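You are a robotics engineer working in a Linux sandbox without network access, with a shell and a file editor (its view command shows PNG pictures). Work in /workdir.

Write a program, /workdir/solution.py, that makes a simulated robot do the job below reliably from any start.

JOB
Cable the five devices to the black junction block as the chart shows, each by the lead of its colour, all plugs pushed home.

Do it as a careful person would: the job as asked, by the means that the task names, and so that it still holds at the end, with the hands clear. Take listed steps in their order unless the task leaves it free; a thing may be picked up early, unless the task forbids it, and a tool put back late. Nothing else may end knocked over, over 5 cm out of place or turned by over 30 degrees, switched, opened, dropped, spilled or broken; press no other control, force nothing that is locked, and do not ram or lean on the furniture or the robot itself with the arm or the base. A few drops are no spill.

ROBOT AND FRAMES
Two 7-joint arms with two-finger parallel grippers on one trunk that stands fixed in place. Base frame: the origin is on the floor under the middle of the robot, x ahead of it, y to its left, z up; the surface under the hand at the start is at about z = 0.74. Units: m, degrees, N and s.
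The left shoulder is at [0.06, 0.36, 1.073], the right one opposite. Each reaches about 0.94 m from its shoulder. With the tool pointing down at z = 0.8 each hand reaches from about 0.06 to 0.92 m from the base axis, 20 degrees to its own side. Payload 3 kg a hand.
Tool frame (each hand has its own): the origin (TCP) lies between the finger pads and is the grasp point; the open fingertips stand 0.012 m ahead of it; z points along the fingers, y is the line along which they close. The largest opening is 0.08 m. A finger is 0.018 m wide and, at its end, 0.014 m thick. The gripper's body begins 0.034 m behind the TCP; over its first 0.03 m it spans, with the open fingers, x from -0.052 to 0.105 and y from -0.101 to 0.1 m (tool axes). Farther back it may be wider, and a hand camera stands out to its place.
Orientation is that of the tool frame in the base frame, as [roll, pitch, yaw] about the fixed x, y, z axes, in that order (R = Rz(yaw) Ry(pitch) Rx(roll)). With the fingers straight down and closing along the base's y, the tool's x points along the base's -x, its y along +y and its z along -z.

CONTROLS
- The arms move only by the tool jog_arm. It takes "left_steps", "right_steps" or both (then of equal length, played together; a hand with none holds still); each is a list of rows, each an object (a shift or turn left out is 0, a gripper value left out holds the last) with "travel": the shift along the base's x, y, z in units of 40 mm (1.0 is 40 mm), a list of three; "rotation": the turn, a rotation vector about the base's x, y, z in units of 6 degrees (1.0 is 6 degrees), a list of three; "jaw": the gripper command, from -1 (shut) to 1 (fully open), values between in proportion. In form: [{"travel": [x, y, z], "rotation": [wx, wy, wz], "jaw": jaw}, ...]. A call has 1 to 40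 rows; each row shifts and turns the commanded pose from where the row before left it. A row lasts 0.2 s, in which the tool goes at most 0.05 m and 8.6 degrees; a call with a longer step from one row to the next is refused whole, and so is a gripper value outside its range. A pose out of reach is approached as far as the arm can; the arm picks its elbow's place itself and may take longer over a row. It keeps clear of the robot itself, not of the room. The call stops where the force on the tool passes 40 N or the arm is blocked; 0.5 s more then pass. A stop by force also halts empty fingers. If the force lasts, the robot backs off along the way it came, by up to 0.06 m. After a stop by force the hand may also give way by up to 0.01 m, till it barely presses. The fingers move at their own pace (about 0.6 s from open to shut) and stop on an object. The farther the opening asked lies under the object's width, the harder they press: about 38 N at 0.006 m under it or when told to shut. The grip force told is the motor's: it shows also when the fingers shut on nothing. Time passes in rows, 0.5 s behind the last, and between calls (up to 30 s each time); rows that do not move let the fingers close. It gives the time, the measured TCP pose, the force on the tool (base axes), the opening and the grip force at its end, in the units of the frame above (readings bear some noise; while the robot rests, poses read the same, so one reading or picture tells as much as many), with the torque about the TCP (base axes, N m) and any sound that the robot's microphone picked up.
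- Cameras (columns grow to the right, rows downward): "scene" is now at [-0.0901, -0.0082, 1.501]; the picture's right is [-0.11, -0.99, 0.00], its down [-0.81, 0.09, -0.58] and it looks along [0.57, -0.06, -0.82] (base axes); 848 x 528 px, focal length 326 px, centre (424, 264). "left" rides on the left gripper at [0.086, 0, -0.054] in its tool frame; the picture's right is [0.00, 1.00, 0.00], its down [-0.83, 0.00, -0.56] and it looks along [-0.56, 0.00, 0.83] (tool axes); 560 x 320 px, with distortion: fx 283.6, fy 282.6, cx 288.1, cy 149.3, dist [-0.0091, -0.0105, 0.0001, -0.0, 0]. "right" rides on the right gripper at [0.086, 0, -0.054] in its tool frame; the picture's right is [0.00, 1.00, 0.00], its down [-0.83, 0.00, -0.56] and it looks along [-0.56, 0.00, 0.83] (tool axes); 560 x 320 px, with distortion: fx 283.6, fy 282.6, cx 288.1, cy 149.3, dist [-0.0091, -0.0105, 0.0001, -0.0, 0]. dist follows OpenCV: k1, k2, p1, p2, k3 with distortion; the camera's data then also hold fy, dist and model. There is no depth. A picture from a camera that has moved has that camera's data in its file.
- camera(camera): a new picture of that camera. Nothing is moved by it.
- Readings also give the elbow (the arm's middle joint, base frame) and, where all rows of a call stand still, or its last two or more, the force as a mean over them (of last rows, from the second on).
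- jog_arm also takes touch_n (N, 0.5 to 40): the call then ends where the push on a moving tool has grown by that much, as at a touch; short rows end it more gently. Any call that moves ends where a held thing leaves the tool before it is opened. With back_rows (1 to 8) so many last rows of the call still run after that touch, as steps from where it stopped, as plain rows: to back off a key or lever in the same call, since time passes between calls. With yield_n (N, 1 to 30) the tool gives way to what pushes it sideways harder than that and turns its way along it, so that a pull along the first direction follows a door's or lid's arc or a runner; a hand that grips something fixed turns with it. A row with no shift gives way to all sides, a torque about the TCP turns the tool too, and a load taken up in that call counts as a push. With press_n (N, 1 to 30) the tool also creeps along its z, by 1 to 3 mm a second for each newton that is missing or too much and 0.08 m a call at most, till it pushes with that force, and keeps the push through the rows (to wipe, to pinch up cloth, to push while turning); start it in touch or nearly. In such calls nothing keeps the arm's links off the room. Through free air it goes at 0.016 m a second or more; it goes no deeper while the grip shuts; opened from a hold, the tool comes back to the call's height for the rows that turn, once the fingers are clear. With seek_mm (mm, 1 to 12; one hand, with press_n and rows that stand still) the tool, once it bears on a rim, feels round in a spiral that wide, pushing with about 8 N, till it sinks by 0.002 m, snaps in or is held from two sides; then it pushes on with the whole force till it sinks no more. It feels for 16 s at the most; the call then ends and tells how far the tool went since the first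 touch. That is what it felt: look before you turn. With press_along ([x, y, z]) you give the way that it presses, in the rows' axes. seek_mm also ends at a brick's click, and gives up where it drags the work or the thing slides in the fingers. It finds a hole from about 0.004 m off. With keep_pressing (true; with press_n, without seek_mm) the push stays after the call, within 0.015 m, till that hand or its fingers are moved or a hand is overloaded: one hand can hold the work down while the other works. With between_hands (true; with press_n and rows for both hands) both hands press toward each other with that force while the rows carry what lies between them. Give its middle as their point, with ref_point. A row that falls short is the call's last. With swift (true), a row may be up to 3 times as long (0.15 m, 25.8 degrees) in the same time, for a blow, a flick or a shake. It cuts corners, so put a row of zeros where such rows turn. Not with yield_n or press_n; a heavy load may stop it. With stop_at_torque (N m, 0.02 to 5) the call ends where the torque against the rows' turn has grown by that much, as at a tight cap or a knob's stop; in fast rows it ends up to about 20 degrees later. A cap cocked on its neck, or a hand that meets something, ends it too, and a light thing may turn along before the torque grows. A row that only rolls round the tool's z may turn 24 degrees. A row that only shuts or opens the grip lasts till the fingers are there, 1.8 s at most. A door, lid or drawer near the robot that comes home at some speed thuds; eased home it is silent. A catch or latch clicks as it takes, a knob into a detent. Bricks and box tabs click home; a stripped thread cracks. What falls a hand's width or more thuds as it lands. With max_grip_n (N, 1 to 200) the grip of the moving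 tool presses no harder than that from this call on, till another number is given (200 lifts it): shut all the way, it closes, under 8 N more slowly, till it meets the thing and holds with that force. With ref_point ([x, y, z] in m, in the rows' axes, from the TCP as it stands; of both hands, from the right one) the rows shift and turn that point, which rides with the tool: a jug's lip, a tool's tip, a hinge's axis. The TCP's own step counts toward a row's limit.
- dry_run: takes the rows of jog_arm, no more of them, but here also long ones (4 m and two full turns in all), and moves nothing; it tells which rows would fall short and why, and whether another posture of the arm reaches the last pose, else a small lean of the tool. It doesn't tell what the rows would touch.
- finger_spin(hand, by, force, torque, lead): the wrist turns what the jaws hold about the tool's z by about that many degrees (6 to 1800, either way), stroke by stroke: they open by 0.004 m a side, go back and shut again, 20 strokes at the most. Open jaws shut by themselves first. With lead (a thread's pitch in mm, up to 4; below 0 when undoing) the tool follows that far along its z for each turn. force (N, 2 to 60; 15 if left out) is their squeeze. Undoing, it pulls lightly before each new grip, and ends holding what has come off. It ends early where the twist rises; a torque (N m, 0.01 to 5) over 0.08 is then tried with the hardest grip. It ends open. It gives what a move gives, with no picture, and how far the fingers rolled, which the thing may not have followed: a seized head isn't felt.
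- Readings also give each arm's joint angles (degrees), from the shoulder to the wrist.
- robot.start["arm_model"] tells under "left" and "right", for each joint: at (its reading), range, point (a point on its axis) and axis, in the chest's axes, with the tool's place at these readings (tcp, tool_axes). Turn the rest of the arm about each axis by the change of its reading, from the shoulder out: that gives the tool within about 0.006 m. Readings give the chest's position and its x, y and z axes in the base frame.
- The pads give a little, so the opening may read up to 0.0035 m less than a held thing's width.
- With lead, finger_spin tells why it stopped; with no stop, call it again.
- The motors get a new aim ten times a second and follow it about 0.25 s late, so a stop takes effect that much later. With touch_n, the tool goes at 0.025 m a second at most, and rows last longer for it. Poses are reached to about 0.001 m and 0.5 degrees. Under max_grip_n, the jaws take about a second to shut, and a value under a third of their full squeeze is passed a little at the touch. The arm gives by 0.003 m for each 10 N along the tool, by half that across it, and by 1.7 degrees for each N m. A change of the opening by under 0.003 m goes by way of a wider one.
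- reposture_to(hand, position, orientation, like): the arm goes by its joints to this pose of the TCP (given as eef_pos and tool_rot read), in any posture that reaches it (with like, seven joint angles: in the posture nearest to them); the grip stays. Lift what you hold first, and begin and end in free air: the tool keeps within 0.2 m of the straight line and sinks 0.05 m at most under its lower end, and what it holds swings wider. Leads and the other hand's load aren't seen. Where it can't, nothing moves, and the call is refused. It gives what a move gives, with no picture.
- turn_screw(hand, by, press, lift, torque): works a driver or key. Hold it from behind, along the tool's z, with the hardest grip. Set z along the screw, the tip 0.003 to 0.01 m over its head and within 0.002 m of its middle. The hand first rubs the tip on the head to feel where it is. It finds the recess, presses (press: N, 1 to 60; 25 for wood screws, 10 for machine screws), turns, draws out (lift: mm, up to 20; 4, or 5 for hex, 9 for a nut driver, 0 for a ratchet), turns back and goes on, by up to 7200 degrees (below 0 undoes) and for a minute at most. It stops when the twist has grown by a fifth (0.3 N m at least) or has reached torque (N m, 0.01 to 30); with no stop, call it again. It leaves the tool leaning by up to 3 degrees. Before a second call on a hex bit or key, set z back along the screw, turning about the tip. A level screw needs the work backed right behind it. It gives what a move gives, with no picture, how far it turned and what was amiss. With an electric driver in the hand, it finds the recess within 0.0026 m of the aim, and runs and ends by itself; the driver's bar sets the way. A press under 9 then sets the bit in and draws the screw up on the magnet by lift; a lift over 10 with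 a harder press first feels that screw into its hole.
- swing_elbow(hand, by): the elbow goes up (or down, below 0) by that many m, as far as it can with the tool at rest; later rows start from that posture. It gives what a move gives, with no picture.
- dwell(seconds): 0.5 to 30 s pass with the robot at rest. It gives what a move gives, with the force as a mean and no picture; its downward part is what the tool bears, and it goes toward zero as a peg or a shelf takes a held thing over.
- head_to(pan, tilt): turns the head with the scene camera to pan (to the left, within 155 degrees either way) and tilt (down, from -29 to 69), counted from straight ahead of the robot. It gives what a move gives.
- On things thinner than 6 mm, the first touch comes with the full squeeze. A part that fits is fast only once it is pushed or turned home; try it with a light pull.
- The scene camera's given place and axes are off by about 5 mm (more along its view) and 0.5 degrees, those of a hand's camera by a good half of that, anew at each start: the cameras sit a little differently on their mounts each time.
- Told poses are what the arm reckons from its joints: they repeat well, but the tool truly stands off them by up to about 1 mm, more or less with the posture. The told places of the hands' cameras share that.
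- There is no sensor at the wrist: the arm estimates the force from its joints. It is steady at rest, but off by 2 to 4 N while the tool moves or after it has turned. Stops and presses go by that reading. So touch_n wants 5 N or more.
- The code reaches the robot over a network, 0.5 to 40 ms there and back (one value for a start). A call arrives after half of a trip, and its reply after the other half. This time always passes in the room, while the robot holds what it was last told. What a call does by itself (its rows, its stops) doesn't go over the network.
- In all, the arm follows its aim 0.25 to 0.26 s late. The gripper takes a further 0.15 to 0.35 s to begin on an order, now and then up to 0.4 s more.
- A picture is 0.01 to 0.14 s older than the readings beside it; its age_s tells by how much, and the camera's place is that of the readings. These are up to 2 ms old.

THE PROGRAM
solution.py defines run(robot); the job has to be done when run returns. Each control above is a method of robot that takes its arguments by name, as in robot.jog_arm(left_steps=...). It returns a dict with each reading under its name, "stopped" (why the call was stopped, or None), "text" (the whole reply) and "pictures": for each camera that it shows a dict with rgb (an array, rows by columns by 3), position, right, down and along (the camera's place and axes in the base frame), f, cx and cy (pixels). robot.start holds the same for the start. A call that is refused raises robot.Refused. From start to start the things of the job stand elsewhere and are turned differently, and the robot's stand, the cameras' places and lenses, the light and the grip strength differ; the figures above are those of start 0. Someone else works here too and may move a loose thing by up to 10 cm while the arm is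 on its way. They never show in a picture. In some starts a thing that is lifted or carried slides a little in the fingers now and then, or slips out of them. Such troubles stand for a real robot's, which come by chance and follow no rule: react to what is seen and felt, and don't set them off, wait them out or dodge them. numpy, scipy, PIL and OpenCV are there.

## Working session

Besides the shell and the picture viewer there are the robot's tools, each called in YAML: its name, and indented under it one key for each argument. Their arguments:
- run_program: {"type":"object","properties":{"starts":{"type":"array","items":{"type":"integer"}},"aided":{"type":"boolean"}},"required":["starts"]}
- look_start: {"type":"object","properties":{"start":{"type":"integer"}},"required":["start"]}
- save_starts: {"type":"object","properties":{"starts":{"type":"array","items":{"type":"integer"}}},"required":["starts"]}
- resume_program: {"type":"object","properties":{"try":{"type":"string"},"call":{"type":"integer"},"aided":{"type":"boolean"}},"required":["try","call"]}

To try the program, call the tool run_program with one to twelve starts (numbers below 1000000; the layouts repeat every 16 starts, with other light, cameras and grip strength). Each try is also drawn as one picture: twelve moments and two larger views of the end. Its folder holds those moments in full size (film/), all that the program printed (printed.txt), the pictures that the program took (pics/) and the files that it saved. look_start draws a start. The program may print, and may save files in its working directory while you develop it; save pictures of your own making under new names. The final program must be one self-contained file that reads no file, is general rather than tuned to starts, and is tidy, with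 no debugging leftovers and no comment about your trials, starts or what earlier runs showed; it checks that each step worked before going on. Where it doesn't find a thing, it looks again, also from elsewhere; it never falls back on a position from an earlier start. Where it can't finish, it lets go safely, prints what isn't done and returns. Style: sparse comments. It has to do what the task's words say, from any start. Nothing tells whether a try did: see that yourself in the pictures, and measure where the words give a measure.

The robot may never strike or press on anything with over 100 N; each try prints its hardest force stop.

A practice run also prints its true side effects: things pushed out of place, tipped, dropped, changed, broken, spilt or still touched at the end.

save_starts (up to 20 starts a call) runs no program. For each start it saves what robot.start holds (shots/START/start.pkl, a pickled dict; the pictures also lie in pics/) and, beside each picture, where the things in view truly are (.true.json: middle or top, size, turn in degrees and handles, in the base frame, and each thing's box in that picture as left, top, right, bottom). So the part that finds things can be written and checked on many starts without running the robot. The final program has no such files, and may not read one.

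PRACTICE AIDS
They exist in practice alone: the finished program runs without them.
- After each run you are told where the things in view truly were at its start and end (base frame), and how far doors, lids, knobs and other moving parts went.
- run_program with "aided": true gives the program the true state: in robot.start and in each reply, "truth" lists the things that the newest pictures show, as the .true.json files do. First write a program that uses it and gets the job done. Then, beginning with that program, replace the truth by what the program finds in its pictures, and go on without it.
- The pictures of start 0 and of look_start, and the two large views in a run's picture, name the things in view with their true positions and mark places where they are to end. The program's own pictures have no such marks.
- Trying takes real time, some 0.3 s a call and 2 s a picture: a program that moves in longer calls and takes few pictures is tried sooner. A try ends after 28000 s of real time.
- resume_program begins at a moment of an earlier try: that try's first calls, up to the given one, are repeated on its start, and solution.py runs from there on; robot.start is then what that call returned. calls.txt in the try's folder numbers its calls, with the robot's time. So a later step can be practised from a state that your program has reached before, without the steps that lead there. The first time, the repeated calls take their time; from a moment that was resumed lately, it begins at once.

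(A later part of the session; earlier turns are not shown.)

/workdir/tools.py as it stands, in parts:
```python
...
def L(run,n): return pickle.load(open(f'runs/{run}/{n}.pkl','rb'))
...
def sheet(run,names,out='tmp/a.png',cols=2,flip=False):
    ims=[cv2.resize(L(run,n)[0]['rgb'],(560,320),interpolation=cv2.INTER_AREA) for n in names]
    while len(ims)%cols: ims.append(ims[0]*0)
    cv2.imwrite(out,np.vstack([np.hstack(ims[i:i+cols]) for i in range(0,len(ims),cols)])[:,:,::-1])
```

```bash
cd /workdir && ls && ls runs && cat src/a_geom.py && cat src/c_arms.py && cat tools.py
```

```text
lib0.py
pics
runs
shots
solution.py
src
start0
t_jb.py
tmp
tools.py
002_start1
003_start0
004_start0
005_start0
006_start0
007_start0
008_start0
009_start1
009_start10
009_start12
009_start13
009_start14
009_start2
009_start3
009_start4
009_start5
009_start6
009_start8
009_start9
import itertools

import cv2
import numpy as np
from scipy import ndimage, optimize
from scipy.spatial.transform import Rotation

TABLE = 0.74
UP = np.array([0.0, 0.0, 1.0])
HANDS = ("left", "right")
SIDE = {"left": 1, "right": -1}
OTHER = {"left": "right", "right": "left"}


def unit(v):
    return np.asarray(v, float) / np.linalg.norm(v)


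def heading(yaw):
    return np.array([np.cos(np.radians(yaw)), np.sin(np.radians(yaw)), 0.0])


def yaw_of(v):
    return float(np.degrees(np.arctan2(v[1], v[0])))


def wrap(angle):
    return (angle + 180.0) % 360.0 - 180.0


def tool_rot(yaw, lean):
    """Fingers down and leaning toward `yaw`, with the camera behind them."""
    return Rotation.from_euler("ZY", [yaw, -lean], degrees=True).as_matrix() @ np.diag([-1.0, 1.0, -1.0])


class View:
    """A picture with its camera."""

    def __init__(self, pic):
        self.rgb = np.ascontiguousarray(pic["rgb"])
        self.pos = np.array(pic["position"], float)
        self.axes = np.array([pic["right"], pic["down"], pic["along"]], float)
        self.focal = np.array([pic["f"], pic.get("fy", pic["f"])], float)
        self.centre = np.array([pic["cx"], pic["cy"]], float)
        self.k = np.array(pic.get("dist", [0.0, 0.0]), float)[:2]
        self.hidden = np.zeros(self.rgb.shape[:2], np.uint8)

    def stretch(self, xy):
        r2 = np.minimum((xy ** 2).sum(-1, keepdims=True), 2.5)
        return 1 + self.k[0] * r2 + self.k[1] * r2 ** 2

    def project(self, points):
        c = (np.asarray(points) - self.pos) @ self.axes.T
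        xy = c[..., :2] / np.maximum(c[..., 2:], 1e-4)
        return xy * self.stretch(xy) * self.focal + self.centre

    def ray(self, uv):
        seen = xy = (np.asarray(uv, float) - self.centre) / self.focal
        for _ in range(4):
            xy = seen / self.stretch(xy)
        return unit(np.append(xy, 1.0) @ self.axes)

    def sample(self, points):
        """Colours at a grid of points, and which of them the picture shows."""
        uv = self.project(points).astype(np.float32)
        rgb = cv2.remap(self.rgb, uv, None, cv2.INTER_LINEAR, borderMode=cv2.BORDER_REPLICATE)
        hidden = cv2.remap(self.hidden, uv, None, cv2.INTER_NEAREST, borderValue=1)
        return rgb.astype(np.float32), hidden == 0


def grid(origin, down, right, rows, cols):
    """Points of a plane: origin + rows[i] * down + cols[j] * right."""
    return origin + np.asarray(rows)[:, None, None] * down + np.asarray(cols)[None, :, None] * right


def disc(size):
    return cv2.getStructuringElement(cv2.MORPH_ELLIPSE, (size, size))


def box_mean(image, r0, r1, c0, c1):
    """At each pixel, the mean over rows r0..r1 and columns c0..c1 counted from it."""
    mean = cv2.blur(image, (c1 - c0 + 1, r1 - r0 + 1), borderType=cv2.BORDER_REPLICATE)
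    return ndimage.shift(mean, (-((r0 + r1 + 1) // 2), -((c0 + c1 + 1) // 2)), order=0, mode="nearest")


class Arms:
    """Moves the hands along poses and keeps the latest readings."""

    def __init__(self, robot):
        self.robot = robot
        self.now = robot.start
        self.aim = {hand: self.pose(hand) for hand in HANDS}
        self.mount = {hand: np.zeros(3) for hand in HANDS}

    def pose(self, hand):
        rot = Rotation.from_euler("xyz", self.now[hand + "_tool_rot"], degrees=True)
        return np.array(self.now[hand + "_eef_pos"], float), rot.as_matrix()

    def width(self, hand):
        return self.now[hand + "_width"]

    def rows(self, hand, poses, step, turn=8.4):
        pos, rot = self.aim[hand]
        rows = []
        for to_pos, to_rot in poses:
            shift = to_pos - pos
            spin = Rotation.from_matrix(to_rot @ rot.T).as_rotvec(degrees=True)
            n = int(max(np.linalg.norm(shift) / step, np.linalg.norm(spin) / turn)) + 1
            rows += [{"travel": list(shift / n / 0.04), "rotation": list(spin / n / 6)} for _ in range(n)]
            pos, rot = to_pos, to_rot
        return rows

    def note(self, reply, goals=None):
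        self.now = reply
        for hand in HANDS:
            pos, rot = self.pose(hand)
            goal = (goals or {}).get(hand, self.aim[hand])
            if reply["stopped"] or np.linalg.norm(goal[0] - pos) > 0.003:
                self.aim[hand] = pos, rot
            else:
                self.aim[hand] = (pos + goal[0]) / 2, Rotation.from_matrix([rot, goal[1]]).mean().as_matrix()
        return reply

    def move(self, paths, widths=None, step=0.048, **options):
        """Plays the paths together. True if every hand has arrived."""
        plans = {hand: self.rows(hand, path, step) for hand, path in paths.items()}
        for hand, width in (widths or {}).items():
            plans.setdefault(hand, [{}])[0]["jaw"] = width / 0.04 - 1
        length = max(map(len, plans.values()))
        for first in range(0, length, 40):
            steps = {hand + "_steps": (rows + [{}] * length)[first:min(first + 40, length)] for hand, rows in plans.items()}
            reply = self.robot.jog_arm(**steps, **options)
            if reply["stopped"]:
                break
        self.note(reply, {hand: path[-1] for hand, path in paths.items()})
        return not reply["stopped"] and all(self.is_at(hand, path[-1]) for hand, path in paths.items())

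    def is_at(self, hand, goal):
        pos, rot = self.pose(hand)
        return np.linalg.norm(pos - goal[0]) < 0.004 and Rotation.from_matrix(rot @ goal[1].T).magnitude() < 0.05

    def look(self, camera):
        view = View(self.robot.camera(camera=camera)["pictures"][camera])
        return view
import pickle,cv2,numpy as np
from scipy.spatial.transform import Rotation as Rot
def L(run,n): return pickle.load(open(f'runs/{run}/{n}.pkl','rb'))
def K(p): return np.array([[p['f'],0,p['cx']],[0,p.get('fy',p['f']),p['cy']],[0,0,1.]])
def ray(p,uv):
    x=cv2.undistortPoints(np.array([[uv]],float),K(p),np.array(p.get('dist',np.zeros(5)),float))[0,0]
    d=x[0]*np.array(p['right'])+x[1]*np.array(p['down'])+np.array(p['along'])
    return np.array(p['position']),d/np.linalg.norm(d)
def tri(rays):
    A=np.zeros((3,3));b=np.zeros(3)
    for o,d in rays:
        M=np.eye(3)-np.outer(d,d);A+=M;b+=M@o
    x=np.linalg.solve(A,b)
    return x,[np.linalg.norm(np.cross(x-o,d)) for o,d in rays]
def onz(p,uv,z):
    o,d=ray(p,uv);return o+d*(z-o[2])/d[2]
def onx(p,uv,x):
    o,d=ray(p,uv);return o+d*(x-o[0])/d[0]
def zoom(im,box,k,name):
    x0,y0,x1,y1=box
    c=cv2.resize(im[y0:y1,x0:x1],None,fx=k,fy=k,interpolation=cv2.INTER_CUBIC)
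    if name: cv2.imwrite(name,c[:,:,::-1])
    return c
def sheet(run,names,out='tmp/a.png',cols=2,flip=False):
    ims=[cv2.resize(L(run,n)[0]['rgb'],(560,320),interpolation=cv2.INTER_AREA) for n in names]
    while len(ims)%cols: ims.append(ims[0]*0)
    cv2.imwrite(out,np.vstack([np.hstack(ims[i:i+cols]) for i in range(0,len(ims),cols)])[:,:,::-1])
```

```bash
cd /workdir && cat solution.py && ls runs/009_start1 && cat shots/1/*.true.json | head -c 3000; ls shots/1 shots/1/pics
```

```text
import itertools

import cv2
import numpy as np
from scipy import ndimage, optimize
from scipy.spatial.transform import Rotation

TABLE = 0.74
UP = np.array([0.0, 0.0, 1.0])
HANDS = ("left", "right")
SIDE = {"left": 1, "right": -1}
OTHER = {"left": "right", "right": "left"}


def unit(v):
    return np.asarray(v, float) / np.linalg.norm(v)


def heading(yaw):
    return np.array([np.cos(np.radians(yaw)), np.sin(np.radians(yaw)), 0.0])


def yaw_of(v):
    return float(np.degrees(np.arctan2(v[1], v[0])))


def wrap(angle):
    return (angle + 180.0) % 360.0 - 180.0


def tool_rot(yaw, lean):
    """Fingers down and leaning toward `yaw`, with the camera behind them."""
    return Rotation.from_euler("ZY", [yaw, -lean], degrees=True).as_matrix() @ np.diag([-1.0, 1.0, -1.0])


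class View:
    """A picture with its camera."""

    def __init__(self, pic):
        self.rgb = np.ascontiguousarray(pic["rgb"])
        self.pos = np.array(pic["position"], float)
        self.axes = np.array([pic["right"], pic["down"], pic["along"]], float)
        self.focal = np.array([pic["f"], pic.get("fy", pic["f"])], float)
        self.centre = np.array([pic["cx"], pic["cy"]], float)
        self.k = np.array(pic.get("dist", [0.0, 0.0]), float)[:2]
        self.hidden = np.zeros(self.rgb.shape[:2], np.uint8)

    def stretch(self, xy):
        r2 = np.minimum((xy ** 2).sum(-1, keepdims=True), 2.5)
        return 1 + self.k[0] * r2 + self.k[1] * r2 ** 2

    def project(self, points):
        c = (np.asarray(points) - self.pos) @ self.axes.T
        xy = c[..., :2] / np.maximum(c[..., 2:], 1e-4)
        return xy * self.stretch(xy) * self.focal + self.centre

    def ray(self, uv):
        seen = xy = (np.asarray(uv, float) - self.centre) / self.focal
        for _ in range(4):
            xy = seen / self.stretch(xy)
        return unit(np.append(xy, 1.0) @ self.axes)

    def sample(self, points):
        """Colours at a grid of points, and which of them the picture shows."""
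        uv = self.project(points).astype(np.float32)
        rgb = cv2.remap(self.rgb, uv, None, cv2.INTER_LINEAR, borderMode=cv2.BORDER_REPLICATE)
        hidden = cv2.remap(self.hidden, uv, None, cv2.INTER_NEAREST, borderValue=1)
        return rgb.astype(np.float32), hidden == 0


def grid(origin, down, right, rows, cols):
    """Points of a plane: origin + rows[i] * down + cols[j] * right."""
    return origin + np.asarray(rows)[:, None, None] * down + np.asarray(cols)[None, :, None] * right


def disc(size):
    return cv2.getStructuringElement(cv2.MORPH_ELLIPSE, (size, size))


def box_mean(image, r0, r1, c0, c1):
    """At each pixel, the mean over rows r0..r1 and columns c0..c1 counted from it."""
    mean = cv2.blur(image, (c1 - c0 + 1, r1 - r0 + 1), borderType=cv2.BORDER_REPLICATE)
    return ndimage.shift(mean, (-((r0 + r1 + 1) // 2), -((c0 + c1 + 1) // 2)), order=0, mode="nearest")


class Arms:
    """Moves the hands along poses and keeps the latest readings."""

    def __init__(self, robot):
        self.robot = robot
        self.now = robot.start
        self.aim = {hand: self.pose(hand) for hand in HANDS}
        self.mount = {hand: np.zeros(3) for hand in HANDS}

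    def pose(self, hand):
        rot = Rotation.from_euler("xyz", self.now[hand + "_tool_rot"], degrees=True)
        return np.array(self.now[hand + "_eef_pos"], float), rot.as_matrix()

    def width(self, hand):
        return self.now[hand + "_width"]

    def rows(self, hand, poses, step, turn=8.4):
        pos, rot = self.aim[hand]
        rows = []
        for to_pos, to_rot in poses:
            shift = to_pos - pos
            spin = Rotation.from_matrix(to_rot @ rot.T).as_rotvec(degrees=True)
            n = int(max(np.linalg.norm(shift) / step, np.linalg.norm(spin) / turn)) + 1
            rows += [{"travel": list(shift / n / 0.04), "rotation": list(spin / n / 6)} for _ in range(n)]
            pos, rot = to_pos, to_rot
        return rows

    def note(self, reply, goals=None):
        self.now = reply
        for hand in HANDS:
            pos, rot = self.pose(hand)
            goal = (goals or {}).get(hand, self.aim[hand])
            if reply["stopped"] or np.linalg.norm(goal[0] - pos) > 0.003:
                self.aim[hand] = pos, rot
            else:
                self.aim[hand] = (pos + goal[0]) / 2, Rotation.from_matrix([rot, goal[1]]).mean().as_matrix()
        return reply

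    def move(self, paths, widths=None, step=0.048, **options):
        """Plays the paths together. True if every hand has arrived."""
        plans = {hand: self.rows(hand, path, step) for hand, path in paths.items()}
        for hand, width in (widths or {}).items():
            plans.setdefault(hand, [{}])[0]["jaw"] = width / 0.04 - 1
        length = max(map(len, plans.values()))
        for first in range(0, length, 40):
            steps = {hand + "_steps": (rows + [{}] * length)[first:min(first + 40, length)] for hand, rows in plans.items()}
            reply = self.robot.jog_arm(**steps, **options)
            if reply["stopped"]:
                break
        self.note(reply, {hand: path[-1] for hand, path in paths.items()})
        return not reply["stopped"] and all(self.is_at(hand, path[-1]) for hand, path in paths.items())

    def is_at(self, hand, goal):
        pos, rot = self.pose(hand)
        return np.linalg.norm(pos - goal[0]) < 0.004 and Rotation.from_matrix(rot @ goal[1].T).magnitude() < 0.05

    def look(self, camera):
        view = View(self.robot.camera(camera=camera)["pictures"][camera])
        return view
import pickle
PITCH=0.047
def find_block(view):
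    best=(0,None,None)
    step=PITCH/16
    rows,cols=np.arange(0.35,0.9,step),np.arange(-0.5,0.5,step)
    for yaw in np.arange(-15,15.1,1.5):
        pts=grid((TABLE+0.066)*UP,heading(yaw),heading(yaw+90),rows,cols)
        v=np.log(view.sample(pts)[0].mean(2)+20)
        label,gap=box_mean(v,-2,2,-3,3),box_mean(v,-2,2,-2,2)
        step_up=[np.roll(label,16*k,1)-np.maximum(np.roll(gap,16*k-8,1),np.roll(gap,16*k+8,1)) for k in range(-2,3)]
        score=np.mean(step_up,0)+np.min(step_up,0)
        i=np.unravel_index(score.argmax(),score.shape)
        if score[i]>best[0]: best=(score[i],pts[i],yaw)
    return best
def run(robot):
    a=Arms(robot)
    def shot(c,name):
        p=robot.camera(camera=c)['pictures'][c]
        pickle.dump((p,{k:v for k,v in a.now.items() if k!='pictures'}),open(name+'.pkl','wb'))
        return View(p)
    def mv(paths,**kw):
        ok=a.move(paths,**kw)
        print(ok,a.now['time_s'],a.now['left_joint angles'],a.now['right_joint angles'],a.now['stopped'])
    park={h:(np.array([0.42,0.6*SIDE[h],1.08]),tool_rot(0,0)) for h in HANDS}
    mv({h:[park[h]] for h in HANDS})
    a.note(robot.head_to(pan=0,tilt=48))
    s,c,yaw=find_block(shot('scene','scene'))
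    print(s,c,yaw)
    def at(d,u,z): return np.array([c[0]-d,c[1]+u,z])
    mv({'left':[(at(0.13,0.03,1.17),tool_rot(0,32))]})
    shot('left','chart')
    mv({h:[(at(0.19,0.3*SIDE[h],1.046),tool_rot(0,-15))] for h in HANDS})
    for h in HANDS: shot(h,'survey_'+h)
    for i,(ul,ur) in enumerate([(0.36,0.02),(0.23,-0.13),(0.10,-0.27),(-0.03,-0.40)]):
        mv({h:[(at(0.06,u,0.85),tool_rot(0,24))] for h,u in zip(HANDS,(ul,ur))})
        for h in HANDS: shot(h,f'row{i}_'+h)
    mv({h:[(at(0.15,0.3*SIDE[h],0.95),tool_rot(0,0)),park[h]] for h in HANDS})
calls.txt
chart.pkl
film
film.png
pics
printed.txt
row0_left.pkl
row0_right.pkl
row1_left.pkl
row1_right.pkl
row2_left.pkl
row2_right.pkl
row3_left.pkl
row3_right.pkl
scene.pkl
solution.py
survey_left.pkl
survey_right.pkl
shots/1:
pics
start.pkl

shots/1/pics:
000_left.json
000_left.png
000_left.true.json
000_right.json
000_right.png
000_right.true.json
000_scene.json
000_scene.png
000_scene.true.jsoncat: 'shots/1/*.true.json': No such file or directory
```

```bash
cd /workdir && python -c "
from tools import *
sheet('009_start1',['chart','scene','survey_left','survey_right','row0_left','row1_left','row2_left','row3_left','row0_right','row1_right','row2_right','row3_right'],cols=3)
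"; python -c "
import json
d=json.load(open('/workdir/shots/1/pics/000_scene.true.json'))
print(type(d))
for t in (d if isinstance(d,list) else d['things'] if 'things' in d else d.items()): print(t)
" | cut -c1-400
```

```text
<class 'dict'>
{'name': 'orange lead', 'centre': [0.493, 0.146, 0.747], 'corners': [[0.535, -0.096, 0.747], [0.535, -0.096, 0.747], [0.462, 0.39, 0.747], [0.462, 0.39, 0.747]], 'top_z': 0.752, 'box': [298, 242, 480, 260]}
{'name': 'orange plug', 'centre': [0.46, 0.416, 0.747], 'size': [0.015, 0.015, 0.056], 'yaw': 5.0, 'tilt': 90, 'foot_top_z': [0.737, 0.758], 'box': [276, 252, 298, 258]}
{'name': 'orange plug', 'centre': [0.536, -0.122, 0.747], 'size': [0.015, 0.015, 0.056], 'yaw': 3.0, 'tilt': 90, 'foot_top_z': [0.737, 0.758], 'box': [480, 242, 500, 248]}
{'name': 'green lead', 'centre': [0.289, 0.031, 0.743], 'corners': [[0.281, -0.215, 0.747], [0.296, 0.277, 0.747], [0.296, 0.277, 0.747], [0.281, -0.215, 0.747]], 'top_z': 0.747, 'box': [324, 312, 533, 336]}
{'name': 'green plug', 'centre': [0.297, 0.303, 0.747], 'size': [0.015, 0.015, 0.056], 'yaw': 178.0, 'tilt': 90, 'foot_top_z': [0.74, 0.755], 'box': [301, 308, 324, 316]}
{'name': 'green plug', 'centre': [0.28, -0.241, 0.747], 'size': [0.015, 0.015, 0.056], 'yaw': 178.0, 'tilt': 90, 'foot_top_z': [0.74, 0.755], 'box': [533, 332, 559, 340]}
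{'name': 'purple lead', 'centre': [0.372, -0.024, 0.743], 'corners': [[0.361, -0.27, 0.747], [0.383, 0.222, 0.747], [0.383, 0.222, 0.747], [0.361, -0.27, 0.747]], 'top_z': 0.747, 'box': [354, 283, 553, 307]}
{'name': 'purple plug', 'centre': [0.384, 0.248, 0.747], 'size': [0.015, 0.015, 0.056], 'yaw': 177.0, 'tilt': 90, 'foot_top_z': [0.74, 0.755], 'box': [332, 279, 355, 287]}
{'name': 'purple plug', 'centre': [0.36, -0.296, 0.747], 'size': [0.015, 0.015, 0.056], 'yaw': 177.0, 'tilt': 90, 'foot_top_z': [0.74, 0.755], 'box': [553, 303, 577, 311]}
{'name': 'yellow lead', 'centre': [0.488, 0.039, 0.743], 'corners': [[0.511, -0.206, 0.747], [0.511, -0.206, 0.747], [0.454, 0.28, 0.748], [0.454, 0.28, 0.748]], 'top_z': 0.748, 'box': [338, 252, 521, 261]}
{'name': 'yellow plug', 'centre': [0.443, 0.304, 0.748], 'size': [0.015, 0.015, 0.056], 'yaw': -155.0, 'tilt': 89, 'foot_top_z': [0.739, 0.756], 'box': [316, 258, 338, 267]}
{'name': 'yellow plug', 'centre': [0.514, -0.232, 0.747], 'size': [0.015, 0.015, 0.056], 'yaw': -173.0, 'tilt': 90, 'foot_top_z': [0.739, 0.756], 'box': [521, 251, 542, 257]}
{'name': 'black lead', 'centre': [0.366, 0.162, 0.743], 'corners': [[0.345, -0.083, 0.747], [0.387, 0.408, 0.747], [0.387, 0.408, 0.747], [0.345, -0.083, 0.747]], 'top_z': 0.747, 'box': [282, 277, 475, 307]}
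{'name': 'black plug', 'centre': [0.39, 0.433, 0.747], 'size': [0.015, 0.015, 0.056], 'yaw': 175.0, 'tilt': 90, 'foot_top_z': [0.74, 0.755], 'box': [261, 272, 283, 280]}
{'name': 'black plug', 'centre': [0.343, -0.109, 0.747], 'size': [0.015, 0.015, 0.056], 'yaw': 175.0, 'tilt': 90, 'foot_top_z': [0.74, 0.755], 'box': [475, 303, 499, 312]}
{'name': 'cabling chart', 'centre': [0.833, 0.157, 0.918], 'size': [0.42, 0.193, 0.355], 'yaw': -90.0, 'tilt': 0, 'foot_top_z': [0.74, 1.095], 'box': [315, 41, 480, 194]}
```

View /workdir/tmp/a.png

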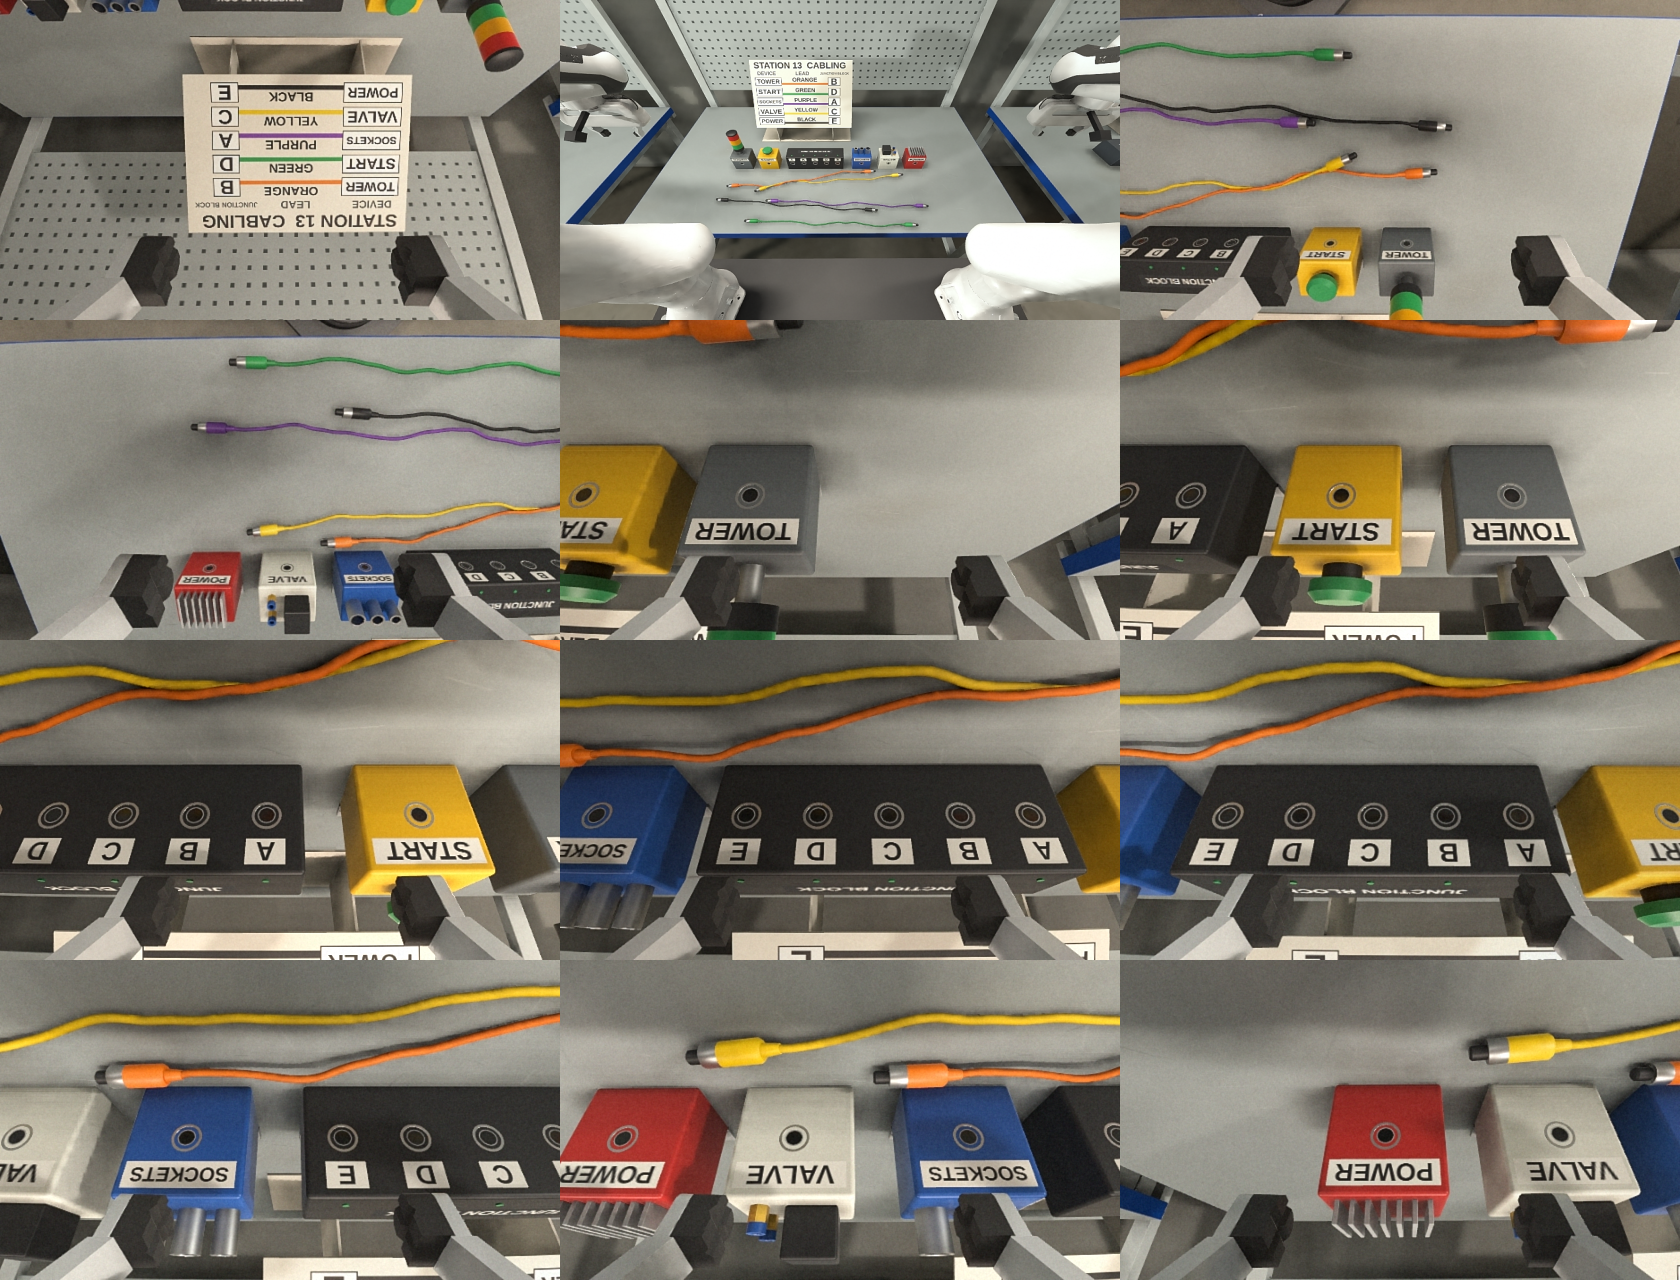

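```bash
cd /workdir && python -c "
from tools import *
import json
S=[1,2,3,4,5,6,8,9,10,12,13,14]
ims=[L(f'009_start{s}','chart')[0]['rgb'][::-1,::-1] for s in S]
cv2.imwrite('tmp/a.png',np.vstack([np.hstack(ims[i:i+3]) for i in range(0,12,3)])[:,:,::-1])
for s in range(16):
    d=json.load(open(f'shots/{s}/pics/000_scene.true.json'))
    th=d['things'] if 'things' in d else d
    print(s,[ (t['centre'],t['yaw']) for t in th if 'chart' in t['name']], sorted(set(t['name'] for t in th))[:20] if s==0 else '')
"
```

```text
0 [([0.809, 0.095, 0.918], -83.0)] ['black lead', 'black plug', 'cabling chart', 'green lead', 'green plug', 'orange lead', 'orange plug', 'purple lead', 'purple plug', 'yellow lead', 'yellow plug']
1 [([0.833, 0.157, 0.918], -90.0)] 
2 [([0.875, -0.101, 0.918], -98.0)] 
3 [([0.813, -0.038, 0.918], -99.0)] 
4 [([0.9, -0.04, 0.918], -99.0)] 
5 [([0.802, 0.029, 0.918], -100.0)] 
6 [([0.772, -0.145, 0.918], -94.0)] 
7 [([0.806, -0.113, 0.918], -93.0)] 
8 [([0.817, -0.09, 0.918], -99.0)] 
9 [([0.829, 0.13, 0.918], -111.0)] 
10 [([0.836, 0.113, 0.918], -79.0)] 
11 [([0.771, -0.119, 0.918], -93.0)] 
12 [([0.915, -0.073, 0.918], -82.0)] 
13 [] 
14 [([0.823, 0.069, 0.918], -108.0)] 
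15 [([0.754, -0.072, 0.918], -89.0)] 
```

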